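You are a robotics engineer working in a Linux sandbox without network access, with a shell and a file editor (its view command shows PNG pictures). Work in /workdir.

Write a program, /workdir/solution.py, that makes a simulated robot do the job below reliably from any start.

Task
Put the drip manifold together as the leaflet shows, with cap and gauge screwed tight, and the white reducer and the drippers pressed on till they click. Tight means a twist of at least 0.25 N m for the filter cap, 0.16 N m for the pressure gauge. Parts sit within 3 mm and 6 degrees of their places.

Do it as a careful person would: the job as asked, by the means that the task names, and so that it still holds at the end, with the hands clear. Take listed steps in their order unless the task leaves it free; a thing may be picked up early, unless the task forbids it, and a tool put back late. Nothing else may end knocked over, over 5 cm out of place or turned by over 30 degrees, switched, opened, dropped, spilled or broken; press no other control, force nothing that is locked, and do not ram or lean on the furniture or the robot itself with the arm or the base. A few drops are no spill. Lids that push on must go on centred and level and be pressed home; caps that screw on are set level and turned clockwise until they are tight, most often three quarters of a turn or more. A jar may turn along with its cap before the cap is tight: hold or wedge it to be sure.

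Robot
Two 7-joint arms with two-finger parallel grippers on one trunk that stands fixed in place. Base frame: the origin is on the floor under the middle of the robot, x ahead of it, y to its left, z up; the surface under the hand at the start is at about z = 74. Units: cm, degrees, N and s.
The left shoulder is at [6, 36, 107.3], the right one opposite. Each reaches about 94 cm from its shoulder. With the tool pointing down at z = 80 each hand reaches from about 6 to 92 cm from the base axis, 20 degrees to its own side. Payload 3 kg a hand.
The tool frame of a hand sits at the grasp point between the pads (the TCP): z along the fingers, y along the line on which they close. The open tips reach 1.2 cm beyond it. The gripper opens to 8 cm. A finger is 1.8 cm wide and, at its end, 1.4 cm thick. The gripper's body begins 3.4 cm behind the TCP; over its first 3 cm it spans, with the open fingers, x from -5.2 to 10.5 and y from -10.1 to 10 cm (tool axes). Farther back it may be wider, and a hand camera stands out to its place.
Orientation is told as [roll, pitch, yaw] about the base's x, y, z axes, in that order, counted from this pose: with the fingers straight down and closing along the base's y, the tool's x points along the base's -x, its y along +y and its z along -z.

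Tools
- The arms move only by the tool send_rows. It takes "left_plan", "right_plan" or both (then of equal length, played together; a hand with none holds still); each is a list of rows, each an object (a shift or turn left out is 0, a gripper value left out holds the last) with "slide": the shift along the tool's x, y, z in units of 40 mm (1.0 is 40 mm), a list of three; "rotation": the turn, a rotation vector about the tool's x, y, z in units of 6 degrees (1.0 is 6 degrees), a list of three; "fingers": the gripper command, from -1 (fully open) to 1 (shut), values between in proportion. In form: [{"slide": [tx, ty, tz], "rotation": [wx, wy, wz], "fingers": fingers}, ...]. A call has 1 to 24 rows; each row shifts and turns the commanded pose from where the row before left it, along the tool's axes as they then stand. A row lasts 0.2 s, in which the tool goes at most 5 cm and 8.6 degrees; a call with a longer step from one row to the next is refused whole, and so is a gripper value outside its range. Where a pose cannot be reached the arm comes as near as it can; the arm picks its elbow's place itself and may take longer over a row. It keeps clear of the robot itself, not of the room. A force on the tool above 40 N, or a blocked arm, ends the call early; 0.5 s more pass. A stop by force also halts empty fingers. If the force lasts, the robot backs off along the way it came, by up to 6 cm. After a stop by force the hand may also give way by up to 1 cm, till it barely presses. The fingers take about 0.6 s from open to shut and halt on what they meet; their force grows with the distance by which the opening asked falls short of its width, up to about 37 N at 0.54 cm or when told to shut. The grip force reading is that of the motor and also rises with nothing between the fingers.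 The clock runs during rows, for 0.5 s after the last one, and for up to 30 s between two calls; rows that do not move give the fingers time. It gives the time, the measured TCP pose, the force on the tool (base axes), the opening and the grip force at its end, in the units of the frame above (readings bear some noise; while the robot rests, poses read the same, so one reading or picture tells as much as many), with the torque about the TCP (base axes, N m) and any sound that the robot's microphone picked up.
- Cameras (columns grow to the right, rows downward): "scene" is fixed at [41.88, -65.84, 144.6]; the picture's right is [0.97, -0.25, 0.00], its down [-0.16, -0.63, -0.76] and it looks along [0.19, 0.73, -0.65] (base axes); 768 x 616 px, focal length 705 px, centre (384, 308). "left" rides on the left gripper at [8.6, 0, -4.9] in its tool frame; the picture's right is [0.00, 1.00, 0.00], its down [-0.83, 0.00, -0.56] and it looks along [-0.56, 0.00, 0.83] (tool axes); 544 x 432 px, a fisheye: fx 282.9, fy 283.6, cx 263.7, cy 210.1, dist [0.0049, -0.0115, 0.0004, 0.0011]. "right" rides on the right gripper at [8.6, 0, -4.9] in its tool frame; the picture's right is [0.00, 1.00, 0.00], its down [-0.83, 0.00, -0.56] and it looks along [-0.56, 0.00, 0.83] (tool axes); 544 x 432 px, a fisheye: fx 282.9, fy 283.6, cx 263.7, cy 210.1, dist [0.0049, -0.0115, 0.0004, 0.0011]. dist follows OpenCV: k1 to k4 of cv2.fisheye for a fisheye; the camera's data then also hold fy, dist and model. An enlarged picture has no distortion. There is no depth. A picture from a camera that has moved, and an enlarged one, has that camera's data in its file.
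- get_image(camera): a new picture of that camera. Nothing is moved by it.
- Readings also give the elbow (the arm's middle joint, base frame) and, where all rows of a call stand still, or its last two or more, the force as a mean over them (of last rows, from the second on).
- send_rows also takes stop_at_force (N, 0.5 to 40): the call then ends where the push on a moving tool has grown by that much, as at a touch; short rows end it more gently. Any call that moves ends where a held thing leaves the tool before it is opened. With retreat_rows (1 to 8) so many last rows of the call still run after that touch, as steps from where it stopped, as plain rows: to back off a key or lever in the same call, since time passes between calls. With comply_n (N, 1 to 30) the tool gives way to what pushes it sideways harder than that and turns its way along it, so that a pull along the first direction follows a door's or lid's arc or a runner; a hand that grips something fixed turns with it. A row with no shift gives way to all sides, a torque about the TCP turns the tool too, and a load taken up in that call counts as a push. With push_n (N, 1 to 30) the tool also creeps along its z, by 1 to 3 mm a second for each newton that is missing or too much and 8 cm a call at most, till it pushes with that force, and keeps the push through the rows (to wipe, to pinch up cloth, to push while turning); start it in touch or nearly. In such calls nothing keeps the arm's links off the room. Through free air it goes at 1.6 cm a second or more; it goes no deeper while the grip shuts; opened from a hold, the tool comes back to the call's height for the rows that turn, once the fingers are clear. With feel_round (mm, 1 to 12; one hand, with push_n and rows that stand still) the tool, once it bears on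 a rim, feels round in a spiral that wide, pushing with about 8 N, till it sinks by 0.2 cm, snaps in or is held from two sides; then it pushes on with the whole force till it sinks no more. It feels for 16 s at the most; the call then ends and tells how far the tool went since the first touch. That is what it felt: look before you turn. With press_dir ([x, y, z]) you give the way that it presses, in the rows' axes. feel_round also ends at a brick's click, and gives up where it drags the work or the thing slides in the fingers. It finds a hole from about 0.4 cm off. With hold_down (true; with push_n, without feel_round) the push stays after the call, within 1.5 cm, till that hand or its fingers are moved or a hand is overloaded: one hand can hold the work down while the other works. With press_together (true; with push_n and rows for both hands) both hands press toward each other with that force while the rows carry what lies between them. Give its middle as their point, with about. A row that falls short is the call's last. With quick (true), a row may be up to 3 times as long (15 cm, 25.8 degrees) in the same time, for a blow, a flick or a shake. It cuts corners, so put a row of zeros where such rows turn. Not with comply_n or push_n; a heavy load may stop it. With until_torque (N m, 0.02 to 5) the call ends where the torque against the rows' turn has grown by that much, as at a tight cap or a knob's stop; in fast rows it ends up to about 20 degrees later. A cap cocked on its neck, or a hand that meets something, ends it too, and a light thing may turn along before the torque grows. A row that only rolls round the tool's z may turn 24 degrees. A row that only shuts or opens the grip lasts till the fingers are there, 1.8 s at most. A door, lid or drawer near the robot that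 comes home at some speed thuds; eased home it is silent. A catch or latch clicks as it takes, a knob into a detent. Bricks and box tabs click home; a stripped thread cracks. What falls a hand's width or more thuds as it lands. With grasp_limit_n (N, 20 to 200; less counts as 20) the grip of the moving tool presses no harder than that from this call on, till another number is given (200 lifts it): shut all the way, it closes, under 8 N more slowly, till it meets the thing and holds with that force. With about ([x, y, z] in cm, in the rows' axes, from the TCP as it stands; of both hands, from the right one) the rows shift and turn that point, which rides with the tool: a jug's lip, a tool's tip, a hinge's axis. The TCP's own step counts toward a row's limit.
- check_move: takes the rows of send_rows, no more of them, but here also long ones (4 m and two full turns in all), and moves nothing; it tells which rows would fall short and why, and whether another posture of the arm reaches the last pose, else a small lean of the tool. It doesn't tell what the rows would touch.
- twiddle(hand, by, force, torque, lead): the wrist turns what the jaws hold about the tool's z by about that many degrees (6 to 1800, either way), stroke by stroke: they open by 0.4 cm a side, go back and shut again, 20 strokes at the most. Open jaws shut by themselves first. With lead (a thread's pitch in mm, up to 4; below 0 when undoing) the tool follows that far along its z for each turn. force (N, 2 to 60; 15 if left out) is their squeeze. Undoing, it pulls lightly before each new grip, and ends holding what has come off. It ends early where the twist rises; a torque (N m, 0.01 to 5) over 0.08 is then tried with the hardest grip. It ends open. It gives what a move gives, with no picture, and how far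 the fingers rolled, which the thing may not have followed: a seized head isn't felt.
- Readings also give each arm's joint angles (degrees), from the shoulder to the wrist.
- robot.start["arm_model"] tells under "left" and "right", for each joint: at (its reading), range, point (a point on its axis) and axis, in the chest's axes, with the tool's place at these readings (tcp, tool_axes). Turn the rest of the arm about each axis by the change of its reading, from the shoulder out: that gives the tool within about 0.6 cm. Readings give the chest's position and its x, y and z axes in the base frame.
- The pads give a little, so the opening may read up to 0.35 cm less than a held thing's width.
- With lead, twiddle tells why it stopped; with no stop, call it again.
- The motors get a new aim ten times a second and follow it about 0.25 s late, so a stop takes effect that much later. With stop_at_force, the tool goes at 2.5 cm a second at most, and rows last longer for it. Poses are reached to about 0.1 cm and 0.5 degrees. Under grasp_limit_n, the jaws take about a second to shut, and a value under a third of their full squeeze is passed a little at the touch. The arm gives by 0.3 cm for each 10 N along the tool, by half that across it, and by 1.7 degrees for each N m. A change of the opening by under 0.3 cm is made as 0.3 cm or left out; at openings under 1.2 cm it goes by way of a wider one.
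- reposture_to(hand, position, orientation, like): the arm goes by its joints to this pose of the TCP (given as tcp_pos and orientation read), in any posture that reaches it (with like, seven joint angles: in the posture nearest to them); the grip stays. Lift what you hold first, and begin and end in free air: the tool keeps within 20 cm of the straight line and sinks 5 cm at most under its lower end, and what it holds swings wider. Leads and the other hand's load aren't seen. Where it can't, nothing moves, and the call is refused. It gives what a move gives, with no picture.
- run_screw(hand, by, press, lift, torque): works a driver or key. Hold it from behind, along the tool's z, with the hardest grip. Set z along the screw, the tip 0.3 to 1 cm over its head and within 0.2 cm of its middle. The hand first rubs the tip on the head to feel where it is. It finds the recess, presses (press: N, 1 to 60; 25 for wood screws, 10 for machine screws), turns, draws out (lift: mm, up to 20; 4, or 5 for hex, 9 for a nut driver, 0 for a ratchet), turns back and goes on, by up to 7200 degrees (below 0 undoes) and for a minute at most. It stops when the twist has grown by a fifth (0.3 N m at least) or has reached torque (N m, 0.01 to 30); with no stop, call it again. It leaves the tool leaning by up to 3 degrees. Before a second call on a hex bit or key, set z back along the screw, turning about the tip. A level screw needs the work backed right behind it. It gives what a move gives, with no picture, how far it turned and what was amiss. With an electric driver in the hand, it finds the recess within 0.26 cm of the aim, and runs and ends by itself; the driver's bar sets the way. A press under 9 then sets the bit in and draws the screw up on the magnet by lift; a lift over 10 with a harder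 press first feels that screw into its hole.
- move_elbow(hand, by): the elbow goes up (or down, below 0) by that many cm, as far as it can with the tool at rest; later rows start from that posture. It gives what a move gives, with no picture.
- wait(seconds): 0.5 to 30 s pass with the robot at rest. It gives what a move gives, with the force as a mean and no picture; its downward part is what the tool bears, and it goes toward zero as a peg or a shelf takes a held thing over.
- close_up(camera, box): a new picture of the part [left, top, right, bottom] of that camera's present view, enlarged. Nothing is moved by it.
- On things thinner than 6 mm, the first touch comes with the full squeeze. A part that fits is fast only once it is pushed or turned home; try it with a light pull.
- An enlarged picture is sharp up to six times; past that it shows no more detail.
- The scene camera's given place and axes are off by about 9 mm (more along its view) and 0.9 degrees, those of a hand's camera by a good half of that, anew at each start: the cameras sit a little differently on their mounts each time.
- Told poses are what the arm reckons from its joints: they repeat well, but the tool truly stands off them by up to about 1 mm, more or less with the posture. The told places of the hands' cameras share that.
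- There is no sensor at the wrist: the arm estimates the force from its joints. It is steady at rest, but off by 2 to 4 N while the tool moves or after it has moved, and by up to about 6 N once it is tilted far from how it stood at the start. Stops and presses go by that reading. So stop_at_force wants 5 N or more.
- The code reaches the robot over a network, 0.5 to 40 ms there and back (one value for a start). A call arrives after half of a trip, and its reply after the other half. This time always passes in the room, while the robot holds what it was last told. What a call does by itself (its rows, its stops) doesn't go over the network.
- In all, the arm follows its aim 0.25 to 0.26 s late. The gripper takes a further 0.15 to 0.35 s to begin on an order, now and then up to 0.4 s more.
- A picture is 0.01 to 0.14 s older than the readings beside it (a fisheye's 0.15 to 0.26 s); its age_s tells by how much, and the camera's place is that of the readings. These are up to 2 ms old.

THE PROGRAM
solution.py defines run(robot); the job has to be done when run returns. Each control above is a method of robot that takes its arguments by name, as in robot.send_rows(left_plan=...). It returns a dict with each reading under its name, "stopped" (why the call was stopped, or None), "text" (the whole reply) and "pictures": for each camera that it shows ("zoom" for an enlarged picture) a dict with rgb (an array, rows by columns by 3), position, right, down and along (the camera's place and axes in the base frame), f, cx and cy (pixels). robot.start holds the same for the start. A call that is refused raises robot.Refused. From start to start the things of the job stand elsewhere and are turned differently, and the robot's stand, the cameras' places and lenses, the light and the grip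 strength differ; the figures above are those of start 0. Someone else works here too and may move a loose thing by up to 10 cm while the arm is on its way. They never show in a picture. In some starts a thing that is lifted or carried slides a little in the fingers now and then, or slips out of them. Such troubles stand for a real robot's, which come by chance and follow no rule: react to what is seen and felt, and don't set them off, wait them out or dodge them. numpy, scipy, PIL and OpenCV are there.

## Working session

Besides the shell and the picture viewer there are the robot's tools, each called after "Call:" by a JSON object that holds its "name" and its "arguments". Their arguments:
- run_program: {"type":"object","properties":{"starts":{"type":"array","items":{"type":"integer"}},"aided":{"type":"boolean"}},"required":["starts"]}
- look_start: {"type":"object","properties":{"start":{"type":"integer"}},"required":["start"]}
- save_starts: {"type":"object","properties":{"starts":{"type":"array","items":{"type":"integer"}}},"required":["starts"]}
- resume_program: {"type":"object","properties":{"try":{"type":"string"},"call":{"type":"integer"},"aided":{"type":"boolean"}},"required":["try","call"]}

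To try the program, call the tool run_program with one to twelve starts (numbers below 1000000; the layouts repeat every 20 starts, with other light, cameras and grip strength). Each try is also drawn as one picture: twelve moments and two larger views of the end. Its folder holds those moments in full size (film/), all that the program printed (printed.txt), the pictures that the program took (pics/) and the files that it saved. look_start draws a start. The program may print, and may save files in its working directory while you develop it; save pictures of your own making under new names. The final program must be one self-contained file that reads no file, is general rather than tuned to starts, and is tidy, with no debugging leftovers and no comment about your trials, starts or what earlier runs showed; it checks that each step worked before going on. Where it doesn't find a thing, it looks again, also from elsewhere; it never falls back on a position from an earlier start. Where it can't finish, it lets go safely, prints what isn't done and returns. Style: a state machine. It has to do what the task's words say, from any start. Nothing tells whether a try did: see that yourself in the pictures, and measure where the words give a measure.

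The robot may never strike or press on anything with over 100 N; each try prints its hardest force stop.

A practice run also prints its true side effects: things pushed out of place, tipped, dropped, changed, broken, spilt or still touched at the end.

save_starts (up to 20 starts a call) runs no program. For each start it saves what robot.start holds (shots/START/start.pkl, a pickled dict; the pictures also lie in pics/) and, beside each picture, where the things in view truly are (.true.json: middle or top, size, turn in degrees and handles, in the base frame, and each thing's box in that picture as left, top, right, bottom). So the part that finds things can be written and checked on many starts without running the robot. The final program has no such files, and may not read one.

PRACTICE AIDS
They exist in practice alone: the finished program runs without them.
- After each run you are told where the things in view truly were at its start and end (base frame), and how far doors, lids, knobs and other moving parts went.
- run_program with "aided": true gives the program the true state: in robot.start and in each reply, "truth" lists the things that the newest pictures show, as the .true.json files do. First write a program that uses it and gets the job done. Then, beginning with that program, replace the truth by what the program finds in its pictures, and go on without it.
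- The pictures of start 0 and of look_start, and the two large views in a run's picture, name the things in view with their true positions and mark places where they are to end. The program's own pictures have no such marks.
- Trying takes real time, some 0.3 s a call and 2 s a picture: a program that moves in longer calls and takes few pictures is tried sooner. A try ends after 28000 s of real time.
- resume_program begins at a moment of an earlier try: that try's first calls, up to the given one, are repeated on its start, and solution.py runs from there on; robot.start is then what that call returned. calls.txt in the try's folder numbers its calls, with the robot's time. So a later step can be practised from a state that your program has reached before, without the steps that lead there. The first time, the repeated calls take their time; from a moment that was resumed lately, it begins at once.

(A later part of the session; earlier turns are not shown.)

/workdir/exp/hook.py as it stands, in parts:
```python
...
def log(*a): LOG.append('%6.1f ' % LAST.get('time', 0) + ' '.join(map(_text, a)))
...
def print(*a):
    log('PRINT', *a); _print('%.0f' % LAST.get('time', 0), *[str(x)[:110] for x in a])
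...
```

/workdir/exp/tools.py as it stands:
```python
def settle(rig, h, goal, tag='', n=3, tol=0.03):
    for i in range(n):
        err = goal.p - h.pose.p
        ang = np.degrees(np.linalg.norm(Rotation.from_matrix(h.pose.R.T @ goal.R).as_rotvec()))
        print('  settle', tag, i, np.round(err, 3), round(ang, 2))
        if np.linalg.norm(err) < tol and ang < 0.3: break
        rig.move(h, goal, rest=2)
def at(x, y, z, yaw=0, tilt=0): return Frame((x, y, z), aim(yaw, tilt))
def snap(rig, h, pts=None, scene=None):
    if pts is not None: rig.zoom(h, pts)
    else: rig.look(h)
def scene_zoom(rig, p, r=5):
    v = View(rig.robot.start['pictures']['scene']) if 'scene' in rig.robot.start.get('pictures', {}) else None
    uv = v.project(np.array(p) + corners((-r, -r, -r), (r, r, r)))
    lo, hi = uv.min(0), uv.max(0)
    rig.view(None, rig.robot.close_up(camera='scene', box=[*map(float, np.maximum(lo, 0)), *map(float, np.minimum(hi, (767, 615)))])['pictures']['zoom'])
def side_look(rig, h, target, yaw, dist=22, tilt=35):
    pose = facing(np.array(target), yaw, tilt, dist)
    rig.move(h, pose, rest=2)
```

```bash
cd /workdir && cut -c1-170 runs/024_start6/log.txt | sed 's/ J\[.*\]//' | grep -v '\[pic' | awk '$1>=760 && $1<=1182' | grep -v ' move ' | cut -c1-150 | head -190
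```

```text
 762.0 feel R [47.98 -1.98 82.55] y90 t-45 F[-1.9 -1.7  1.1] M[ 0.01  0.03 -0.14] w3.35 short 0.08 
 763.4 grip 0.0 R [47.99 -1.97 82.57] y90 t-45 F[-1.3 -0.9  0.9] M[-0.02  0.   -0.13] w1.93
 764.5 grip 2.9 L [48.02 -0.04 81.  ] y-90 t-45 F[ 0.7 -1.   0.2] M[ 0.01 -0.03 -0.05] w2.86
 771.4 == BRING green dripper
 775.5   in hand fits [np.float64(0.93), np.float64(0.62), np.float64(0.35), np.float64(0.93), np.float64(0.93)]
 775.5 in hand 0.96 [-0.09 -0.01  0.03] turn 0.6 [-0.05 -0.01  0.8 ] [ 0.01  0.01 -1.  ]
 779.7 feel R [76.27 -7.93 81.44] y37 t0 F[-2.  -1.9  6.5] M[0.22 0.2  0.15] w1.93 short 0.34 
 779.7 bears at 0.13
 779.7 == PRESS green dripper
 781.0 grip 0.0 R [76.27 -7.93 81.44] y37 t0 F[-0.1 -0.6  5.6] M[0.17 0.13 0.18] w1.90
 781.9 press 0.4 height 0.12 R [76.28 -7.93 81.43] y37 t0 F[-3.  -1.7 12.1] M[0.15 0.19 0.17] w1.90 
 783.0 press 0.6 height 0.11 R [76.28 -7.94 81.42] y37 t0 F[-4.6 -2.5 16.3] M[0.12 0.24 0.17] w1.90 
 783.9 press 0.8 height 0.03 R [76.26 -7.95 81.34] y37 t0 F[-6.4 -2.8 18.9] M[0.05 0.24 0.12] w1.89 
 786.1 grip 2.8 R [76.27 -7.96 81.33] y36 t0 F[0.  0.  1.7] M[0.06 0.12 0.13] w2.79
 786.1 == CHECK green dripper
 789.8 grip 8.0 R [76.29 -7.91 85.37] y36 t0 F[ 1.5 -0.9 -0.3] M[ 0.09  0.11 -0.09] w8.00
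 789.8 check 1.00 [0.07 0.06 0.  ] lean 0.2
 789.8 == CHOOSE green dripper
 789.8 chosen green dripper SET_DOWN left c11.3 [61.66 -3.43 75.35] y-8 t0 l-0 w5.49 span3.89 
 789.8 == LOOK green dripper
 798.6 grip 8.0 L [ 50.1   44.04 104.96] y0 t0 F[ 0.1  0.1 -0.3] M[-0.01  0.08 -0.01] w8.00
 803.3   found green dripper 1.00 [61.61 -3.39 74.99] [ 0.12  0.99 -0.02]
 803.3   found yellow dripper 1.00 [ 63.85 -11.74  75.02] [-0.5  -0.87 -0.03]
 803.3 sharpen 0.94 [ 0.01  0.03 -0.  ] turn 0.4 [61.62 -3.36 74.99] [ 0.12  0.99 -0.02]
 803.3 planned green dripper SET_DOWN left c11.4 [61.6  -3.36 75.34] y-6 t0 l0 w5.30 span3.89 
 803.3 == PICK green dripper
 806.8 grip 5.3 L [62.27 -3.38 86.86] y-6 t15 F[-1.9 -0.1  3. ] M[-0.08 -0.14  0.02] w5.30
 809.2 sharpen 0.96 [ 0.03 -0.03 -0.05] turn 1.2 [61.65 -3.39 74.94] [0.11 0.99 0.  ]
 813.0 feel L [61.63 -3.45 75.32] y-6 t0 F[ 0.7 -0.1  3.5] M[-0.12  0.12  0.16] w5.30 short 0.07 
 814.3 grip 0.0 L [61.64 -3.41 75.33] y-5 t0 F[-0.4 -0.1  2.4] M[-0.02  0.05  0.08] w3.81
 816.5 == SET_DOWN green dripper
 823.1 feel L [59.02  0.02 75.32] y-89 t0 F[-0.1  0.   2.3] M[ 0.    0.06 -0.01] w3.81 short 0.04 
 825.0 grip 5.3 L [59.02  0.02 75.31] y-89 t0 F[0.1 0.  1.7] M[-0.01  0.08 -0.01] w5.31
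 827.1 == CHOOSE green dripper
 827.1 chosen green dripper HAND_OVER right c2.2 [57.29  0.01 75.34] y0 t0 l0 w2.78 span0.78 seat left t0 c1.2 n1
 827.1 == LOOK green dripper
 837.1   found green dripper 1.00 [59.05  0.16 74.96] [ 1.    0.   -0.01]
 837.1   found yellow dripper 1.00 [ 63.83 -11.92  75.02] [-0.5  -0.86 -0.03]
 837.1 sharpen 0.98 [ 0.01  0.02 -0.01] turn 0.7 [59.06  0.18 74.95] [ 1.   -0.01 -0.  ]
 837.1 planned green dripper HAND_OVER right c2.2 [57.34  0.19 75.34] y-0 t0 l0 w2.78 span0.78 seat left t0 c1.2 n1
 837.1 == PICK green dripper
 838.8 grip 2.8 R [59.57  0.03 86.91] y4 t15 F[-0.9 -2.3  1.6] M[ 0.18 -0.1   0.01] w2.73
 841.2 sharpen 0.97 [ 0.07  0.01 -0.03] turn 0.7 [59.13  0.18 74.92] [ 1.   -0.01  0.01]
 845.0 feel R [57.48  0.15 75.34] y-1 t0 F[1.2 0.6 2.9] M[-0.01  0.19  0.14] w2.73 short 0.08 
 846.7 grip 0.0 R [57.48  0.16 75.36] y-1 t0 F[1.1 0.3 2.9] M[0.05 0.18 0.12] w0.65
 848.9 == HAND_OVER green dripper
 853.5   in hand fits [np.float64(1.0), np.float64(0.31), np.float64(0.84), np.float64(0.08), np.float64(0.87)]
 853.5 in hand 1.03 [-0.1   0.    0.03] turn 0.2 [-1.76  0.01  0.47] [-1.    0.   -0.02]
 855.0 grip 3.4 L [ 50.15  44.   104.95] y-0 t0 F[ 0.7 -0.6  2.2] M[ 0.07  0.03 -0.12] w3.43
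 861.5 by taker 0.89 [-0.   -0.16 -0.05] turn 0.7
 865.2 feel L [48.1   1.92 82.37] y-90 t-44 F[-0.6 -0.1  3. ] M[ 0.04 -0.12  0.3 ] w3.43 short 0.08 
 866.8 grip 0.0 L [48.09  1.92 82.37] y-90 t-44 F[-0.6 -0.1  2.8] M[ 0.05 -0.14  0.28] w1.93
 867.9 grip 2.9 R [48.07  0.02 81.02] y90 t-45 F[-3.3 -1.3  0.2] M[ 0.13 -0.14 -0.36] w2.86
 875.0 == BRING green dripper
 878.3   in hand fits [np.float64(0.68), np.float64(0.63), np.float64(0.19), np.float64(0.68), np.float64(0.69)]
 878.3 in hand 0.71 [ 0.05  0.02 -0.03] turn 1.1 [0.03 0.02 0.71] [ 0.01  0.01 -1.  ]
 882.1 feel L [71.89  0.49 81.4 ] y-63 t0 F[-2.  -0.7  2. ] M[-0.07 -0.23  0.2 ] w1.93 short 0.38 stopped in row 9 (left hand): the force o
 883.4 feel L [71.84  0.45 81.39] y-63 t0 F[0.2 0.5 0.4] M[-0.18 -0.12  0.1 ] w1.93 short 0.38 stopped in row 3 (left hand): the force on t
 883.4 bears at 0.17
 883.4 == PRESS green dripper
 884.6 grip 0.0 L [71.84  0.45 81.39] y-63 t0 F[ 0.2  0.7 -0.3] M[-0.2 -0.1  0.1] w1.89
 885.5 press 0.4 height 0.15 L [71.88  0.44 81.37] y-63 t0 F[-2.1  1.7  6.6] M[-0.14 -0.04  0.09] w1.89 
 886.5 press 0.6 height 0.15 L [71.89  0.45 81.37] y-63 t0 F[-4.4  2.8 10.3] M[-0.11  0.03  0.09] w1.89 
 887.4 press 0.8 height 0.14 L [71.89  0.45 81.36] y-63 t0 F[-6.1  3.6 14. ] M[-0.09  0.06  0.09] w1.89 
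 888.4 press 1.0 height 0.04 L [71.88  0.5  81.26] y-63 t0 F[-8.   4.8 15.8] M[-0.1   0.11  0.07] w1.89 
 890.2 grip 2.8 L [71.88  0.5  81.25] y-63 t0 F[-0.1  0.4  0. ] M[-0.15 -0.07  0.06] w2.79
 890.2 == CHECK green dripper
 893.7 grip 8.0 L [71.87  0.49 85.25] y-63 t0 F[-0.4 -1.8  0.5] M[ 0.05  0.08 -0.18] w7.97
 893.7 check 1.00 [-0.02 -0.07  0.05] lean 0.3
 893.7 == CHOOSE yellow dripper
 893.7 chosen yellow dripper HAND_OVER right c6.1 [ 60.13 -28.96  75.34] y149 t0 l0 w2.78 span0.78 seat left t-8 c4.3 n1
 893.7 == LOOK yellow dripper
 900.8 grip 8.0 R [ 49.96 -44.04 104.98] y0 t-0 F[ 1.5 -1.1  1.5] M[0.28 0.23 0.03] w8.00
 906.3   found yellow dripper 1.00 [ 58.65 -28.07  75.02] [-0.85  0.53  0.01]
 906.3 sharpen 0.95 [ 0.02 -0.02  0.05] turn 1.1 [ 58.67 -28.09  75.06] [-0.85  0.53 -0.01]
 906.3 planned yellow dripper HAND_OVER right c6.0 [ 60.13 -28.99  75.34] y148 t0 l0 w2.78 span0.78 seat left t-8 c4.3 n1
 906.3 == PICK yellow dripper
 909.1 grip 2.8 R [ 58.27 -27.66  87.  ] y129 t15 F[ 0.6 -1.8  0.1] M[0.18 0.05 0.2 ] w2.81
 911.7 sharpen 0.97 [-0.02  0.02 -0.09] turn 0.9 [ 58.66 -28.07  74.98] [-0.85  0.53  0.01]
 915.5 feel R [ 60.13 -28.99  75.33] y148 t0 F[0.  0.2 1.2] M[0.14 0.01 0.11] w2.81 short 0.02 
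 917.2 grip 0.0 R [ 60.13 -29.    75.33] y148 t0 F[ 0.3 -0.3  1.5] M[0.16 0.06 0.04] w0.66
 919.4 == HAND_OVER yellow dripper
 923.1   in hand fits [np.float64(0.91), np.float64(0.64), np.float64(0.14), np.float64(0.86), np.float64(0.33)]
 923.1 in hand 0.94 [-0.09 -0.01  0.04] turn 0.7 [-1.83 -0.01  0.39] [-1. -0.  0.]
 924.6 grip 3.4 L [ 49.93  44.03 104.93] y-0 t0 F[0.4 0.7 2. ] M[-0.24  0.17 -0.11] w3.42
 931.4 by taker 0.83 [-0.03  0.09 -0.06] turn 0.4
 935.1 feel L [47.88  2.1  82.21] y-90 t-57 F[ 0.8 -0.1  2.5] M[0.02 0.1  0.02] w3.42 short 0.01 
 936.7 grip 0.0 L [47.88  2.09 82.22] y-90 t-58 F[ 1.4 -0.8  1.8] M[ 0.23 -0.02  0.1 ] w1.93
 937.8 grip 2.9 R [47.9  -0.06 80.94] y90 t-41 F[-2.4 -2.4 -0.6] M[ 0.18 -0.04 -0.21] w2.86
 947.6 untwist R [ 50.02 -44.01 104.97] y-0 t-0 F[ 0.3 -0.4  2. ] M[0.17 0.13 0.16] w2.86
 947.6 == BRING yellow dripper
 951.2 PRINT trouble in BRING: the left arm fell short
 951.2 == RECOVER yellow dripper
 961.2 feel L [56.22 -2.92 76.54] y-140 t-26 F[ 0.7 -0.8  1.6] M[-0.02 -0.11  0.08] w1.93 short 0.10 
 963.1 grip 3.4 L [56.22 -2.92 76.54] y-140 t-26 F[ 0.5 -0.7  1.7] M[-0.03 -0.13  0.08] w3.42
 971.6 == CHOOSE yellow dripper
 971.6 chosen yellow dripper HAND_OVER left c9.4 [ 64.7  -10.44  75.34] y-120 t0 l0 w2.78 span0.78 seat right t0 c1.9 n1
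 971.6 == LOOK yellow dripper
 974.1 grip 8.0 L [ 50.03  43.97 105.03] y-0 t0 F[0.9 0.4 1.6] M[-0.06  0.11  0.01] w7.96
 980.7   found yellow dripper 1.00 [ 63.85 -11.79  75.01] [-0.52 -0.85 -0.02]
 980.7 sharpen 0.92 [0.04 0.01 0.02] turn 0.8 [ 63.89 -11.78  75.03] [-0.51 -0.86 -0.01]
 980.7 planned yellow dripper SET_DOWN left c11.4 [ 63.89 -11.73  75.34] y-109 t0 l0 w3.57 span2.25 
 980.7 == PICK yellow dripper
 984.9 grip 3.6 L [ 63.57 -12.3   86.94] y-130 t15 F[-0.8 -0.9  0.4] M[ 0.09  0.11 -0.01] w3.76
 987.4 sharpen 0.99 [-0.01 -0.04 -0.08] turn 0.9 [ 63.88 -11.82  74.95] [-0.52 -0.86  0.  ]
 991.2 feel L [ 63.87 -11.76  75.35] y-110 t-0 F[0.9 0.  0.4] M[-0.08  0.1   0.1 ] w3.46 short 0.01 
 993.0 grip 0.0 L [ 63.87 -11.76  75.35] y-110 t-0 F[ 0.9 -0.1  0.5] M[-0.08  0.1   0.1 ] w1.88
 995.1 == SET_DOWN yellow dripper
1002.7 feel L [44.02 -6.03 75.38] y12 t0 F[0.7 1.  2.2] M[-0.15  0.13 -0.04] w1.88 short 0.07 
1004.6 grip 3.4 L [44.07 -6.04 75.4 ] y12 t0 F[ 0.2 -0.5  2.9] M[-0.02  0.03 -0.09] w3.38
1006.7 == CHOOSE yellow dripper
1006.7 chosen yellow dripper HAND_OVER left c2.9 [42.35 -6.01 75.34] y0 t0 l0 w2.78 span0.78 seat right t0 c1.9 n1
1006.7 == LOOK yellow dripper
1009.0 grip 8.0 L [44.06 -6.07 79.86] y12 t0 F[-0.1 -1.2  1.4] M[ 0.13  0.1  -0.18] w8.00
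1011.2   found yellow dripper 1.00 [44.1  -6.06 75.02] [ 0.98  0.22 -0.03]
1011.2 sharpen 0.93 [-0.01  0.    0.02] turn 1.2 [44.09 -6.05 75.04] [ 0.98  0.21 -0.01]
1011.2 planned yellow dripper HAND_OVER left c3.0 [42.41 -6.41 75.34] y12 t0 l0 w2.78 span0.78 seat right t0 c1.9 n1
1011.2 == PICK yellow dripper
1014.5 grip 2.8 L [44.56 -5.84 86.98] y12 t15 F[-0.1  0.3  2.8] M[-0.12  0.06  0.07] w2.81
1016.8 sharpen 0.97 [ 0.05  0.02 -0.1 ] turn 0.8 [44.15 -6.03 74.94] [0.98 0.21 0.01]
1020.6 feel L [42.45 -6.4  75.35] y12 t0 F[-1.7  0.8  3.4] M[-0.15 -0.15  0.11] w2.81 short 0.02 
1022.5 grip 0.0 L [42.45 -6.4  75.35] y12 t0 F[-1.6  0.8  3.5] M[-0.15 -0.15  0.11] w0.66
1024.7 == HAND_OVER yellow dripper
1029.5   in hand fits [np.float64(0.77), np.float64(0.77), np.float64(0.15), np.float64(0.77), np.float64(0.79)]
1029.5 in hand 0.80 [ 0.07  0.01 -0.04] turn 1.0 [-1.67  0.01  0.37] [-1.    0.    0.01]
1030.7 grip 3.4 R [ 50. -44. 105.] y-0 t-0 F[ 1.6 -1.  -0.4] M[0.14 0.24 0.09] w3.35
1037.3 by taker 0.83 [-0.01 -0.09  0.02] turn 0.6
1041.0 feel R [48.03 -2.01 82.44] y90 t-45 F[-1.8 -2.1  0.5] M[ 0.01 -0.1  -0.15] w3.35 short 0.04 
1042.6 grip 0.0 R [48.   -2.02 82.44] y90 t-45 F[-2.6 -1.8  0.4] M[ 0.   -0.11 -0.19] w1.93
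1043.7 grip 2.9 L [48.01  0.03 80.97] y-90 t-44 F[-1.6 -0.5  0.7] M[-0.14 -0.16  0.19] w2.86
1050.6 == BRING yellow dripper
1054.6   in hand fits [np.float64(1.0), np.float64(1.0), np.float64(0.65), np.float64(1.0), np.float64(1.0)]
1054.6 in hand 1.03 [-0.14 -0.    0.11] turn 0.5 [-0.12 -0.    0.81] [ 0. -0. -1.]
1058.8 feel R [76.25 -3.82 81.44] y40 t0 F[-1.3 -0.4  6.7] M[-0.02  0.14  0.04] w1.93 short 0.36 
1058.8 bears at 0.15
1058.8 == PRESS yellow dripper
1060.1 grip 0.0 R [76.25 -3.81 81.43] y40 t0 F[-2.9 -1.3  8.4] M[-0.04  0.19  0.02] w1.89
1061.0 press 0.4 height 0.13 R [76.25 -3.8  81.42] y40 t0 F[-5.2 -2.4 13.5] M[-0.07  0.25  0.03] w1.89 
1061.9 press 0.6 height 0.13 R [76.26 -3.78 81.42] y40 t-0 F[-7.  -3.4 17. ] M[-0.07  0.25  0.03] w1.89 
1062.9 press 0.8 height 0.04 R [76.23 -3.8  81.33] y40 t-0 F[-9.7 -5.7 19.1] M[0.04 0.26 0.09] w1.89 
1064.8 grip 2.8 R [76.22 -3.81 81.33] y40 t-0 F[ 1.2 -0.6  1.3] M[0.07 0.2  0.06] w2.79
1064.8 == CHECK yellow dripper
1068.2 grip 8.0 R [76.24 -3.8  85.26] y40 t-0 F[0.6 0.1 0.6] M[ 0.02  0.19 -0.03] w8.00
1068.2 check 1.00 [ 0.    0.05 -0.01] lean 0.2
1068.2 == CHOOSE yellow dripper
1068.2 chosen yellow dripper SET_DOWN left c9.5 [55.98 -2.91 75.95] y0 t0 l0 w3.19 span1.99 
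1068.2 == LOOK yellow dripper
1075.4 grip 8.0 L [ 50.08  43.97 105.06] y-0 t-0 F[-0.2 -2.1  0.3] M[0.17 0.07 0.02] w7.95
1088.8 PRINT trouble in LOOK: the yellow dripper is no longer where it was
1088.8 == RECOVER yellow dripper
1094.8 == SURVEY yellow dripper
1107.3 == MAP yellow dripper
1107.3   found yellow dripper 0.96 [55.9  14.4  75.03] [ 0.99  0.12 -0.  ]
1107.3 == CHOOSE yellow dripper
1107.3 chosen yellow dripper HAND_OVER left c2.3 [54.2  14.2  75.34] y7 t0 l0 w2.78 span0.78 seat right t0 c1.3 n1
1107.3 == LOOK yellow dripper
1113.2   found yellow dripper 1.00 [55.93 14.44 75.04] [ 0.99  0.12 -0.03]
1113.2 sharpen 1.00 [-0.03  0.01  0.  ] turn 1.5 [55.9  14.45 75.05] [ 0.99  0.12 -0.01]
1113.2 planned yellow dripper HAND_OVER left c2.3 [54.19 14.25 75.34] y7 t0 l0 w2.78 span0.78 seat right t0 c1.3 n1
1113.2 == PICK yellow dripper
1116.1 grip 2.8 L [56.4  14.48 86.93] y7 t15 F[-1.2  0.   1.1] M[-0.16  0.07  0.09] w2.82
1118.5 sharpen 0.95 [ 0.04  0.03 -0.1 ] turn 0.6 [55.95 14.48 74.95] [0.99 0.11 0.  ]
1122.3 feel L [54.19 14.31 75.29] y7 t-0 F[-1.2  0.   2.2] M[-0.07 -0.07  0.19] w2.82 short 0.08 
1124.0 grip 0.0 L [54.16 14.34 75.29] y7 t-0 F[-2.4 -0.9  1.3] M[-0.01 -0.32  0.21] w0.66
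1126.1 == HAND_OVER yellow dripper
1130.9   in hand fits [np.float64(0.62), np.float64(0.5), np.float64(0.16), np.float64(0.57), np.float64(0.4)]
1130.9 in hand 0.65 [ 0.04  0.   -0.06] turn 0.3 [-1.75  0.    0.29] [-1.   -0.    0.01]
1132.4 grip 3.4 R [ 50.   -43.97 105.03] y-0 t0 F[ 0.2 -0.8  0.4] M[0.09 0.1  0.02] w3.40
1138.9 by taker 0.87 [-0.03 -0.06  0.07] turn 0.7
1142.7 feel R [47.94 -1.98 82.62] y90 t-44 F[-3.4 -3.3  1.3] M[ 0.   -0.13 -0.24] w3.40 short 0.02 
1144.2 grip 0.0 R [47.96 -1.99 82.63] y90 t-44 F[-3.3 -1.8  1.3] M[-0.03 -0.14 -0.34] w1.93
1145.4 grip 2.9 L [47.98 -0.   81.02] y-90 t-45 F[-0.1 -0.8  2.1] M[ 0.11  0.09 -0.12] w2.86
1157.0 untwist L [ 49.98  43.99 104.99] y-0 t0 F[-1.5  0.   1.5] M[ 0.12 -0.13  0.05] w2.86
1157.0 == BRING yellow dripper
1160.9   in hand fits [np.float64(0.78), np.float64(0.78), np.float64(0.33), np.float64(0.78), np.float64(0.78)]
1160.9 in hand 0.81 [-0.04  0.    0.05] turn 0.7 [-0.03  0.    0.76] [ 0.01  0.   -1.  ]
1164.2 feel R [71.84 -8.   82.25] y38 t0 F[ 0.4 -0.5  0.5] M[0.02 0.1  0.09] w1.93 short 1.18 stopped in row 6 (right hand): the for
1166.0 feel R [71.85 -7.98 81.41] y38 t0 F[ 1.3 -0.1  1.1] M[0.02 0.35 0.03] w1.93 short 0.34 stopped in row 6 (right hand): the for
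1167.1 feel R [71.85 -7.97 81.41] y38 t0 F[ 1.1 -0.2  1.8] M[0.01 0.3  0.05] w1.93 short 0.34 stopped in row 2 (right hand): the for
1167.1 bears at 0.14
1167.1 == PRESS yellow dripper
1168.3 grip 0.0 R [71.84 -7.97 81.41] y38 t0 F[1.1 0.  1.2] M[0.02 0.29 0.04] w1.89
1169.3 press 0.4 height 0.13 R [71.85 -7.97 81.4 ] y38 t0 F[-1.1 -1.7  8.3] M[0.   0.36 0.03] w1.89 
1170.2 press 0.6 height 0.12 R [71.85 -7.97 81.39] y38 t0 F[-2.9 -2.6 12.6] M[-0.04  0.39  0.04] w1.89 
1171.1 press 0.8 height 0.11 R [71.85 -7.97 81.38] y38 t0 F[-4.4 -3.6 16.7] M[-0.04  0.43  0.04] w1.89 
1172.1 press 1.0 height 0.01 R [71.8  -8.02 81.28] y38 t0 F[-7.6 -5.1 20.4] M[0.01 0.38 0.01] w1.89 
1174.0 grip 2.8 R [71.79 -8.01 81.27] y38 t0 F[ 1.2 -0.4  2.1] M[0.03 0.29 0.04] w2.79
1174.0 == CHECK yellow dripper
1177.4 grip 8.0 R [71.78 -8.06 85.24] y38 t0 F[ 0.4  0.6 -1.6] M[-0.06  0.14 -0.14] w8.00
1177.4 check 1.00 [-0.03 -0.    0.05] lean 0.2
```

```bash
cd /workdir && awk '$1>=935 && $1<=965' runs/024_start6/log.txt | cut -c1-220; grep -n "" runs/024_start6/calls.txt | awk -F'[ :]+' '{print}' | sed -n '478,500p' | cut -c1-200
```

```text
 935.1 feel L [47.88  2.1  82.21] y-90 t-57 F[ 0.8 -0.1  2.5] M[0.02 0.1  0.02] w3.42 J[ 138  -67 -112  140   24   -3 -114] short 0.01 
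 936.7 grip 0.0 L [47.88  2.09 82.22] y-90 t-58 F[ 1.4 -0.8  1.8] M[ 0.23 -0.02  0.1 ] w1.93 J[ 138  -68 -112  140   24   -3 -114]
 937.8 grip 2.9 R [47.9  -0.06 80.94] y90 t-41 F[-2.4 -2.4 -0.6] M[ 0.18 -0.04 -0.21] w2.86 J[ -22   48   58  136   32   -2 -104]
 940.1 move R [47.89 -5.25 86.99] y90 t-41 F[-1.9  0.4 -1. ] M[-0.03  0.16 -0.38] w2.86 J[ -38   36   69  143   37    7 -105]  
 944.7 move R [ 49.95 -43.93 105.04] y0 t-0 F[ 0.8  1.  -0.7] M[-0.02  0.21  0.03] w2.86 J[-78 -36  62 137  35  66 -38]  
 947.6 untwist R [ 50.02 -44.01 104.97] y-0 t-0 F[ 0.3 -0.4  2. ] M[0.17 0.13 0.16] w2.86 J[ -3 -16  -7 139  -2  57  -8]
 947.6 == BRING yellow dripper
 951.2 move L [72.51 -2.81 86.19] y-51 t-13 F[2.  1.4 0.6] M[-0.11  0.24  0.08] w1.93 J[164 -90 -94  74 -87  72   7]  OFF 4.52 9.2
 951.2 PRINT trouble in BRING: the left arm fell short
 951.2 == RECOVER yellow dripper
 958.7 move L [56.24 -3.05 78.15] y-140 t-26 F[-0.8  0.2  2.9] M[-0.13 -0.26  0.  ] w1.93 J[164 -97 -96  79 -66  92 -78]  
 961.2 feel L [56.22 -2.92 76.54] y-140 t-26 F[ 0.7 -0.8  1.6] M[-0.02 -0.11  0.08] w1.93 J[164 -99 -95  78 -69  92 -78] short 0.10 
 963.1 grip 3.4 L [56.22 -2.92 76.54] y-140 t-26 F[ 0.5 -0.7  1.7] M[-0.03 -0.13  0.08] w3.42 J[164 -99 -95  78 -69  92 -78]
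478:478 909.1 s send_rows
479:479 911.7 s send_rows
480:480 911.7 s close_up
481:481 912.9 s send_rows
482:482 915.5 s send_rows
483:483 917.2 s send_rows
484:484 919.4 s send_rows
485:485 923.1 s send_rows
486:486 923.2 s close_up
487:487 924.6 s send_rows
488:488 929.4 s send_rows
489:489 931.4 s send_rows
490:490 931.4 s close_up
491:491 932.8 s send_rows
492:492 935.1 s send_rows
493:493 936.7 s send_rows
494:494 937.8 s send_rows
495:495 940.1 s send_rows
496:496 944.7 s send_rows
497:497 947.6 s reposture_to
498:498 951.2 s send_rows
499:499 952.9 s send_rows
500:500 958.7 s send_rows
```

```bash
cd /workdir && cat > tm.py <<'E'
import sys,re,collections
for run in sys.argv[1:]:
    T=collections.OrderedDict(); N=collections.Counter(); last=None
    for l in open(f'runs/{run}/log.txt'):
        m=re.match(r'\s*([\d.]+) == (\w+)',l)
        if m:
            t=float(m[1])
            if last: T[last[1]]=T.get(last[1],0)+t-last[0]; N[last[1]]+=1
            last=(t,m[2])
    print(run,' '.join(f'{k}:{v:.0f}/{N[k]}' for k,v in T.items() if v>0.5),'total %.0f'%last[0])
E
python3 tm.py 024_start6; awk '$1>=0 && $1<=480' runs/024_start6/log.txt | sed 's/ J\[.*\]//' | grep -E 'stroke|== |bears|strip|check' | cut -c1-190 | head -70
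```

```text
024_start6 SURVEY:37/3 CALIBRATE:34/1 LOOK:179/18 PICK:212/16 BRING:106/12 LET_GO:2/1 CHECK:39/11 SET_DOWN:45/4 LAY:3/1 SCREW:218/2 RECOVER:32/3 HAND_OVER:221/8 PRESS:49/7 total 1177
   0.0 == SURVEY filter
  12.0 == CALIBRATE filter
  46.1 == MAP filter
  46.1 == CHOOSE filter
  46.1 == LOOK filter
  68.9 == PICK filter
  81.7 == BRING filter
  91.4 bears at -0.13
  91.4 == LET_GO filter
  93.3 == CHECK filter
  96.8 check 0.94 [ 0.02 -0.02 -0.19] lean 0.2
  96.8 == CHOOSE seal
  96.8 == LOOK seal
 100.4 == PICK seal
 113.0 strip L [63.04 32.32 77.71] y-0 t-0 F[-1.5 -1.3  1.1] M[-0.02 -0.19  0.1 ] w2.29
 115.1 == SET_DOWN seal
 124.9 == CHOOSE seal
 124.9 == LOOK seal
 128.7 == PICK seal
 142.0 == BRING seal
 149.7 bears at 3.66
 149.7 == LAY seal
 152.5 == CHECK seal
 156.2 check 1.00 [-0.16 -0.04  0.12] lean 1.3
 156.2 == CHOOSE cap
 156.2 == LOOK cap
 159.9 == PICK cap
 171.5 == BRING cap
 182.5 bears at 0.65
 182.5 == SCREW cap
 187.8 stroke 192 total 192 L [74.02 12.09 83.99] y-116 t2 F[-6.1 -0.3  3.2] M[-0.05  0.06  0.  ] w4.91 
 203.8 stroke 192 total 384 L [73.98 12.06 83.44] y-116 t-0 F[ 3.  -1.4  3.1] M[ 0.17 -0.18  0.08] w4.96 
 220.1 stroke 192 total 576 L [74.03 12.14 83.12] y-116 t0 F[-6.1  2.1  2.5] M[-0.17  0.18  0.08] w4.81 
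 234.9 stroke 192 total 768 L [74.   12.11 83.56] y-117 t-0 F[-4.8 -3.8  4.7] M[ 0.17 -0.01  0.05] w4.96 
 250.7 stroke 192 total 960 L [74.01 12.09 83.32] y-116 t0 F[ 1.  -0.3  4. ] M[0.21 0.23 0.22] w4.90 
 266.3 stroke 124 total 1084 L [74.02 12.11 83.36] y-48 t-0 F[-1.4 -1.8  2.1] M[ 0.17 -0.17 -0.08] w4.83 stopped in row 17 (left hand): the torque grew by the amount asked; the commanded pos
 274.7 stroke 10 total 1095 L [73.95 12.   83.77] y65 t-0 F[ 0.   0.4 -1.3] M[ 0.1   0.01 -0.04] w4.83 stopped in row 3 (left hand): the torque grew by the amount asked; the commanded pose i
 276.6 == CHECK cap
 279.9 check 0.99 [-0.02  0.06  0.08] lean 0.0
 279.9 == CHOOSE gauge
 279.9 == LOOK gauge
 296.5 == RECOVER gauge
 302.6 == SURVEY gauge
 315.1 == MAP gauge
 315.1 == CHOOSE gauge
 315.1 == LOOK gauge
 335.3 == PICK gauge
 348.7 == BRING gauge
 359.7 bears at 0.34
 359.7 == SCREW gauge
 362.7 stroke 96 total 96 L [73.99  5.91 82.34] y-135 t1 F[-3.7  0.   3.4] M[-0.03 -0.11  0.11] w4.12 
 373.8 stroke 96 total 192 L [74.01  5.92 82.25] y-134 t0 F[-6.4 -1.9  5.2] M[ 0.28 -0.04  0.16] w4.16 
 384.2 stroke 96 total 288 L [73.97  5.88 82.18] y-135 t0 F[-3.6  1.   5.3] M[0.03 0.   0.06] w4.15 
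 394.8 stroke 96 total 384 L [74.01  5.91 82.14] y-135 t-0 F[ 0.9 -0.4  3.3] M[0.07 0.15 0.05] w4.12 
 405.2 stroke 96 total 480 L [74.05  5.98 82.34] y-135 t-1 F[-5.5 -0.3  3.9] M[0.1  0.07 0.  ] w4.14 
 415.2 stroke 96 total 576 L [74.01  5.9  82.2 ] y-135 t-0 F[-7.   0.7  3.9] M[0.1  0.04 0.07] w4.12 
 425.6 stroke 96 total 672 L [74.02  5.94 82.18] y-135 t0 F[-7.3  0.1  3.3] M[ 0.06 -0.16  0.08] w4.11 
 436.0 stroke 96 total 768 L [74.04  5.94 82.2 ] y-135 t-0 F[-4.3  0.2  5.2] M[-0.25  0.18  0.06] w4.14 
 446.1 stroke 96 total 864 L [74.01  5.93 82.19] y-135 t-0 F[-4.8 -0.5  5.1] M[-0.1  -0.07  0.02] w4.12 
 457.4 stroke 96 total 960 L [74.02  5.93 82.19] y-134 t0 F[-3.4  0.2  4.2] M[-0.06  0.22 -0.05] w4.11 
 467.4 stroke 96 total 1055 L [74.01  5.92 82.37] y-135 t-0 F[-6.3 -0.5  3.9] M[ 0.1  -0.06  0.07] w4.12 
 475.6 stroke 14 total 1069 L [74.09  5.86 82.23] y-53 t-0 F[ 0.2 -0.7  0.3] M[-0.1   0.02 -0.04] w4.12 stopped in row 3 (left hand): the torque grew by the amount asked; the commanded pose 
```

```bash
cd /workdir && python3 - <<'E'
import pickle
s=pickle.load(open('shots/0/start.pkl','rb'))
print(s.keys())
import json
print(json.dumps(s['arm_model'],default=lambda x:x.tolist() if hasattr(x,'tolist') else str(x))[:2500])
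E
sed -n 1,30p runs/024_start6/printed.txt
```

```text
dict_keys(['stopped', 'text', 'time', 'left_tcp_pos', 'left_orientation', 'left_force', 'left_moment', 'left_grip_width', 'left_gripper_force', 'left_joint angles', 'left_elbow', 'right_tcp_pos', 'right_orientation', 'right_force', 'right_moment', 'right_grip_width', 'right_gripper_force', 'right_joint angles', 'right_elbow', 'chest position', 'chest axes', 'pictures', 'arm_model'])
{"left": {"at": [3.86, -2.86, 7.09, 121.6, 0.75, 61.29, 10.8], "range": [[-164.0, 164.0], [-99.0, 99.0], [-164.0, 164.0], [6.0, 174.0], [-164.0, 164.0], [-33.0, 179.0], [-209.0, 119.0]], "point": [[6.0, 36.0, 0.0], [6.0, 36.0, 0.0], [4.43, 36.11, 31.56], [12.52, 34.54, 31.97], [49.48, 27.46, 20.72], [49.48, 27.46, 20.72], [58.11, 25.79, 10.01]], "axis": [[0.0, 0.0, -1.0], [0.0674, 0.9977, 0.0], [0.0497, -0.0034, -0.9988], [0.1899, 0.9818, 0.0062], [-0.8612, 0.1636, 0.4812], [0.1838, 0.983, -0.0053], [0.0019, 0.005, 1.0]], "slides": [false, false, false, false, false, false, false], "tcp": [58.09, 25.74, 0.01], "tool_axes": [[-1.0, -0.0037, 0.0019], [-0.0037, 1.0, -0.005], [-0.0019, -0.005, -1.0]]}, "right": {"at": [11.37, -15.62, 9.54, 135.73, 3.0, 59.75, 19.07], "range": [[-164.0, 164.0], [-99.0, 99.0], [-164.0, 164.0], [6.0, 174.0], [-164.0, 164.0], [-33.0, 179.0], [-209.0, 119.0]], "point": [[6.0, -36.0, 0.0], [6.0, -36.0, 0.0], [-2.34, -37.68, 30.43], [5.07, -34.79, 32.62], [40.2, -22.19, 20.37], [40.2, -22.19, 20.37], [48.5, -19.32, 9.67]], "axis": [[0.0, 0.0, 1.0], [-0.1972, 0.9804, 0.0], [-0.264, -0.0531, 0.9631], [-0.351, 0.9353, -0.0446], [0.8161, 0.2822, -0.5043], [-0.3265, 0.9452, 0.0005], [-0.0008, 0.0003, -1.0]], "slides": [false, false, false, false, false, false, false], "tcp": [48.5, -19.31, -0.33], "tool_axes": [[-1.0, 0.0002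, 0.0008], [0.0002, 1.0, 0.0003], [-0.0008, 0.0003, -1.0]]}}
296 trouble in LOOK: the gauge is no longer where it was
951 trouble in BRING: the left arm fell short
1089 trouble in LOOK: the yellow dripper is no longer where it was
1182 The manifold is put together.
robot 1182 s, real 2831 s, cpu 72 s, 124 pics
```

```bash
cd /workdir && ls runs/024_start6/pics | wc -l; ls runs/024_start6/pics | head -20; awk '{print $4}' runs/024_start6/calls.txt | sort | uniq -c; for r in runs/02[0-3]*; do echo $r $(wc -l < $r/calls.txt) $(tail -1 $r/calls.txt) $(grep -i 'real' $r/printed.txt | tail -1); done
```

```text
250
000_left.json
000_left.png
000_right.json
000_right.png
000_scene.json
000_scene.png
002_left.json
002_left.png
003_right.json
003_right.png
006_left.json
006_left.png
007_right.json
007_right.png
009_left.json
009_left.png
010_right.json
010_right.png
015_zoom.json
015_zoom.png
     76 close_up
     46 get_image
      4 reposture_to
    490 send_rows
      2 wait
runs/020_start10 32 32 54.0 s close_up
runs/020_start16 33 33 54.4 s close_up
runs/020_start17 33 33 53.6 s close_up
runs/021_start11 131 131 227.2 s send_rows
runs/022_start2 114 114 223.1 s send_rows
runs/023_start2 107 107 188.1 s wait
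```

```bash
cd /workdir && awk '$1>=182 && $1<=222' runs/024_start6/log.txt | sed 's/ J\[.*\]//' | cut -c1-200; cat mk.py; ls exp; sed -n 1,60p exp/e7.py
```

```text
 182.5 feel L [74.03 12.18 84.11] y75 t1 F[-2.  -0.7  1.3] M[-0.02 -0.2   0.18] w4.91 short 0.45 stopped in row 2 (left hand): the force on the tool changed by as much
 182.5 bears at 0.65
 182.5 == SCREW cap
 187.8 stroke 192 total 192 L [74.02 12.09 83.99] y-116 t2 F[-6.1 -0.3  3.2] M[-0.05  0.06  0.  ] w4.91 
 190.6 grip 5.8 L [74.01 12.09 83.98] y-117 t2 F[-0.4  0.   2.3] M[-0.02  0.08 -0.03] w5.81
 198.4 grip 0.0 L [74.05 12.2  83.59] y76 t-0 F[-7.   0.4  2.6] M[ 0.23 -0.17 -0.05] w4.96
 203.8 stroke 192 total 384 L [73.98 12.06 83.44] y-116 t-0 F[ 3.  -1.4  3.1] M[ 0.17 -0.18  0.08] w4.96 
 206.5 grip 5.8 L [73.99 12.06 83.45] y-116 t-0 F[-0.6 -1.2  0.5] M[ 0.1  -0.05  0.08] w5.76
 214.3 grip 0.0 L [74.02 12.14 83.28] y76 t-0 F[ 1.  -2.4 -0.1] M[-0.01 -0.16  0.  ] w4.81
 220.1 stroke 192 total 576 L [74.03 12.14 83.12] y-116 t0 F[-6.1  2.1  2.5] M[-0.17  0.18  0.08] w4.81 
 221.8 grip 5.8 L [74.05 12.03 83.02] y-116 t0 F[-2.1 -1.5  2. ] M[ 0.09 -0.17 -0.04] w5.81
import sys,pickle,glob
# mk.py exp_file : builds solution.py with saved calibrations keyed on the start pose
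import json
cal={}
for s in range(20):
    run='007_start%d'%s if s<10 else '008_start%d'%s
    C=pickle.load(open(f'/workdir/runs/{run}/calib.pkl','rb'))
    st=pickle.load(open(f'/workdir/shots/{s}/start.pkl','rb'))
    cal[round(st['pictures']['scene']['f'],2),round(st['pictures']['scene']['position'][0],1)]=(s,{n:[x.tolist() for x in v] for n,v in C.items()})
src=''.join(open(f).read() for f in sorted(glob.glob('/workdir/src/[1-5]*.py'))+['exp/hook.py','exp/tools.py',sys.argv[1]])
src+='\nCAL=%r\n'%cal+'''
def load_cal(rig):
    p=rig.robot.start['pictures']['scene']; s,C=CAL[round(p['f'],2),round(p['position'][0],1)]
    for h in rig.hands:
        a=C[h.name]; h.mount=Frame(a[0],a[1]); h.manifold=Frame(a[2],a[3]); h.gain=np.array(a[4])
    return s
'''
open('/workdir/solution.py','w').write(src); print(len(cal))
e1.py
e2.py
e3.py
e4.py
e5.py
e6.py
e7.py
hook.py
r1.py
tools.py
def run(robot):
    rig = Rig(robot); L, R = rig.hands
    try: go(rig, L, R)
    finally: dump()
def close_find(rig, h, p, kinds, fixed):
    rig.move(h, facing(np.array(p), h.bearing(p), 15, 22), rest=2)
    v = rig.zoom(h, np.array(p) + corners((-4, -4, -1), (4, 4, 2)), fixed)
    found = [(s, k, f) for k in kinds for s, f in find_parts(k, [v], fixed, (p[:2], (3, 3)))]
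    s, k, f = max(found, key=lambda t: t[0])
    f, s = locate(k, f, [v], (.2, .05, 5, 3), (.15, .1, .06, .04))
    print('found', k.name, f.p, f.axis, round(s, 2)); return k, f
def lying(f):
    y = unit(np.cross(EZ, f.axis)); return Frame(f.p, np.c_[np.cross(y, f.axis), y, f.axis])
def in_hand(rig, h, k, f, tag, spread=(.2, .2, 5, 5)):
    v = rig.zoom(h, f(corners((-2, -2, -k.size), (2, 2, k.size))))
    g, s = locate(k, f, [v], spread, (.4, .3, .2, .1, .06, .04))
    print(tag, 'shift', f.local(g.p), 'axis', (g.axis @ f.R), round(s, 2)); return g

def transfer(rig, A_, B_, k, f, ha, hb, wa, wb, depth):
    f = lying(f); pose = f @ Frame((0, 0, ha), aim(0, -90)); pose.p[2] = depth
    print('twist', A_.twist(pose)); s = A_.side
    rig.move(A_, pose.moved((0, 0, 14)), pose.moved((0, 0, 4))); rig.grip(A_, wa)
    rig.move(A_, pose, step=0.7, rest=2, stop_at_force=8); say(A_, 'down')
    rig.grip(A_, 0, grasp_limit_n=200); say(A_, 'grip')
    held = A_.pose.inverse() @ f
    rig.move(A_, pose.moved((0, 0, 14)))
    A = Frame((48, 0, 84.5), aim(-90 * s, -45))
    rig.move(A_, A.moved((0, 0, 5)), A, rest=2); say(A_, 'A')
    f = A_.pose @ held
    B = Frame(f((0, 0, hb)), aim(90 * s, -45))
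    rig.move(B_, B.slid((0, 0, -16)).moved((0, 0, 4)), B.slid((0, 0, -5.5)), rest=2); rig.grip(B_, wb)
    in_hand(rig, A_, k, f, 'by A')
    f = in_hand(rig, B_, k, f, 'by B')
    z = -f.axis; y = unit(B.R[:, 1] - z * (z @ B.R[:, 1]))
    B = Frame(f((0, 0, hb)), np.c_[np.cross(y, z), y, z])
    rig.move(B_, B.slid((0, 0, -2.5)), B, step=0.7, rest=2, stop_at_force=8); say(B_, 'at B')
    rig.grip(B_, 0, grasp_limit_n=200); say(B_, 'B grip'); say(A_, 'A')
    rig.grip(A_, wa); held = B_.pose.inverse() @ f
    rig.move(A_, A_.pose.slid((0, 0, -5)), rest=2)
    in_hand(rig, A_, k, B_.pose @ held, 'B holds, by A')
    in_hand(rig, B_, k, B_.pose @ held, 'B holds, by B')
    rig.move(A_, A_.pose.slid((0, 0, -12)), A_.park)
    return held
def steps(rig, h, goal, n, d=0.25):
    for j in range(n):
        r = rig.send({h: [{'slide': [0, 0, d / 4]}, {}, {}, {}]}); say(h, 'step %.2f' % (h.pose.p[2] - goal.p[2]))
        if r['stopped'] or r.get('heard'): print(r['text'][:600]); break
def go(rig, L, R):
    st = load_cal(rig); fixed = manifold_solids(L.manifold)
    T = {t['name']: t['centre'] for t in rig.robot.start['truth']}
    P = sorted([t['centre'] for t in rig.robot.start['truth'] if t['name'] == 'dripper'], key=lambda c: np.hypot(c[0] - 6, c[1] - 36))
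    rig.move(R, R.park)
    k, f = close_find(rig, L, T['pressure gauge'], [GAUGE], fixed)
    rig.move(L, at(*f.p[:2], 86)); rig.grip(L, 6); rig.move(L, at(*f.p[:2], 76.3), step=1.5, rest=2)
    rig.grip(L, 0, grasp_limit_n=200); say(L, 'gauge'); held = L.pose.inverse() @ f
    s = L.manifold((0, STUD_Y, 0)); s[2] = 74
    rig.move(L, at(*f.p[:2], 88), at(s[0], s[1], 88, -45), at(s[0], s[1], 83.2, -45), rest=2); scene_zoom(rig, s + (0, 0, 7), 4)
    in_hand(rig, L, k, L.pose @ held, 'gauge in hand')
    r = rig.move(L, at(s[0], s[1], 81.0, -45), step=0.3, rest=2, stop_at_force=6); say(L, 'set'); scene_zoom(rig, s + (0, 0, 7), 4)
    for i in range(16):
```

```bash
cd /workdir && cat t13.py; cat t14.py; cat exp/tools.py; cat mont.py
```

```text
from dev import *
import time
def desc(g):
    R=g.pose.R; yaw=heading(-(swing(g.pose.axis,-EZ)@R)[:,0]); tl=math.degrees(math.asin(R[2,0]))
    return '%s%s(c%.0f t%d w%.1f)'%(g.then.name[0],g.hand.name[0],g.cost,round(tl),g.width)
for s in map(int,sys.argv[1:]):
    t=time.time(); b,H=bench_for(s); line=[]
    for step in STEPS:
        txt=step.kind.name[:3]+':'
        if not b.of_kind(step.kind): line.append(txt+'MISSING'); continue
        for it in range(4):
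            seats=plan_seats(H,step,b.solids())
            if not seats: txt+='NOSEAT'; break
            gs=[plan_grasp(H,p,seats,b.solids(p)) for p in b.of_kind(step.kind)]
            if not all(gs): txt+='(one none)'
            gs=[g for g in gs if g]
            if not gs: txt+='NOGRASP'; b.loose.remove(b.of_kind(step.kind)[0]); break
            g=min(gs,key=lambda g:g.cost); txt+=desc(g); h=g.hand
            b.loose.remove(g.part)
            if g.then is State.SET_DOWN:
                h.load,h.held,h.width=g.part,g.pose.inverse()@g.part.frame,g.span; h.pose=h.order=g.pose.moved(HOVER*EZ)
                best=min(seats,key=lambda s:s.cost)
                givers=[H[x.hand is H[0]] for x in seats if x.cost<best.cost+4] if abs(g.part.frame.axis[2])<0.9 else [x.hand for x in seats if x.cost<best.cost+4]
                p=plan_set_down(h,g.pose.R,b.solids(),set(givers))
                if not p: txt+='NOSPOT'; break
                r=plan_route(h,p.moved(2.5*EZ),b.solids())
                if not r: txt+='NOROUTE'
                b.loose.append(Part(step.kind,p@h.held)); h.load=None; h.width=8; h.pose=h.order=h.park
                continue
            st=g.seat; txt+='>%s t%d c%.0f'%(st.hand.name[0],round(st.tilt),st.cost)+(' n%d'%len(st.yaws) if len(st.yaws)>1 else '')
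            break
        b.fitted.append(Part(step.kind,Frame(b.manifold(step.place)))); line.append(txt)
    print(s,' | '.join(line),round(time.time()-t),flush=True)
from dev import *
import time
def diagram(b,part,size=420,span=26,grasp=None):
    im=np.full((size,size,3),235,np.uint8); c=part.frame.p; k=size/span
    def uv(P): P=np.atleast_2d(P); return np.c_[size/2-(P[:,1]-c[1])*k,size/2-(P[:,0]-c[0])*k]
    def hull(s,col,fill=True):
        P=s.frame(lathe([(s.half[0],-s.half[2]),(s.half[0],s.half[2])]) if isinstance(s,Cylinder) else corners(-s.half,s.half))
        h=cv2.convexHull(np.round(uv(P)*8).astype(np.int32))
        if fill: cv2.fillConvexPoly(im,h,col,cv2.LINE_AA,3)
        cv2.polylines(im,[h],True,(0,0,0) if fill else col,1,cv2.LINE_AA,3)
    for s in sorted(b.solids(part),key=lambda s:s.top): hull(s,[int(max(40,215-(s.top-74)*16))]*3 if s.top<90 else (255,255,255))
    for s in part.solids(): hull(s,(255,0,0))
    if grasp:
        for s in hand_solids(grasp.pose,grasp.width)[:-2]: hull(s,(0,0,255),False)
    return im
if __name__=='__main__':
  ims=[]
  for s in map(int,sys.argv[1:]):
    b,H=bench_for(s)
    for p in b.loose:
        if p.kind is SEAL: continue
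        t=time.time(); g=plan_move(H,p,b.solids(p)); t=time.time()-t
        if not g or g.cost>5.5:
            im=diagram(b,p,grasp=g); sl=[max(h.slack(Frame(p.frame.p+(0,0,.35),aim(h.bearing(p.frame.p)))) for h in H)]
            cv2.putText(im,'%d %s c%s sl %.0f %.0fs'%(s,p.kind.name[:5],g and round(g.cost,1),sl[0],t),(4,16),0,0.55,(200,0,200),2); ims.append(im)
  pickle.dump(ims,open('v/d%s.pkl'%sys.argv[1],'wb'))
def settle(rig, h, goal, tag='', n=3, tol=0.03):
    for i in range(n):
        err = goal.p - h.pose.p
        ang = np.degrees(np.linalg.norm(Rotation.from_matrix(h.pose.R.T @ goal.R).as_rotvec()))
        print('  settle', tag, i, np.round(err, 3), round(ang, 2))
        if np.linalg.norm(err) < tol and ang < 0.3: break
        rig.move(h, goal, rest=2)
def at(x, y, z, yaw=0, tilt=0): return Frame((x, y, z), aim(yaw, tilt))
def snap(rig, h, pts=None, scene=None):
    if pts is not None: rig.zoom(h, pts)
    else: rig.look(h)
def scene_zoom(rig, p, r=5):
    v = View(rig.robot.start['pictures']['scene']) if 'scene' in rig.robot.start.get('pictures', {}) else None
    uv = v.project(np.array(p) + corners((-r, -r, -r), (r, r, r)))
    lo, hi = uv.min(0), uv.max(0)
    rig.view(None, rig.robot.close_up(camera='scene', box=[*map(float, np.maximum(lo, 0)), *map(float, np.minimum(hi, (767, 615)))])['pictures']['zoom'])
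def side_look(rig, h, target, yaw, dist=22, tilt=35):
    pose = facing(np.array(target), yaw, tilt, dist)
    rig.move(h, pose, rest=2)
import sys
from PIL import Image
def mont(files,out,cols=2,scale=1.0):
    ims=[Image.open(f).convert('RGB') if isinstance(f,str) else (Image.fromarray(f) if not isinstance(f,Image.Image) else f) for f in files]
    if scale!=1: ims=[i.resize((int(i.width*scale),int(i.height*scale)),Image.LANCZOS) for i in ims]
    w=max(i.width for i in ims);h=max(i.height for i in ims)
    rows=(len(ims)+cols-1)//cols
    m=Image.new('RGB',(w*cols,h*rows))
    for k,i in enumerate(ims): m.paste(i,((k%cols)*w,(k//cols)*h))
    m.save(out)
if __name__=='__main__':
    mont(sys.argv[4:],sys.argv[1],int(sys.argv[2]),float(sys.argv[3]))
```

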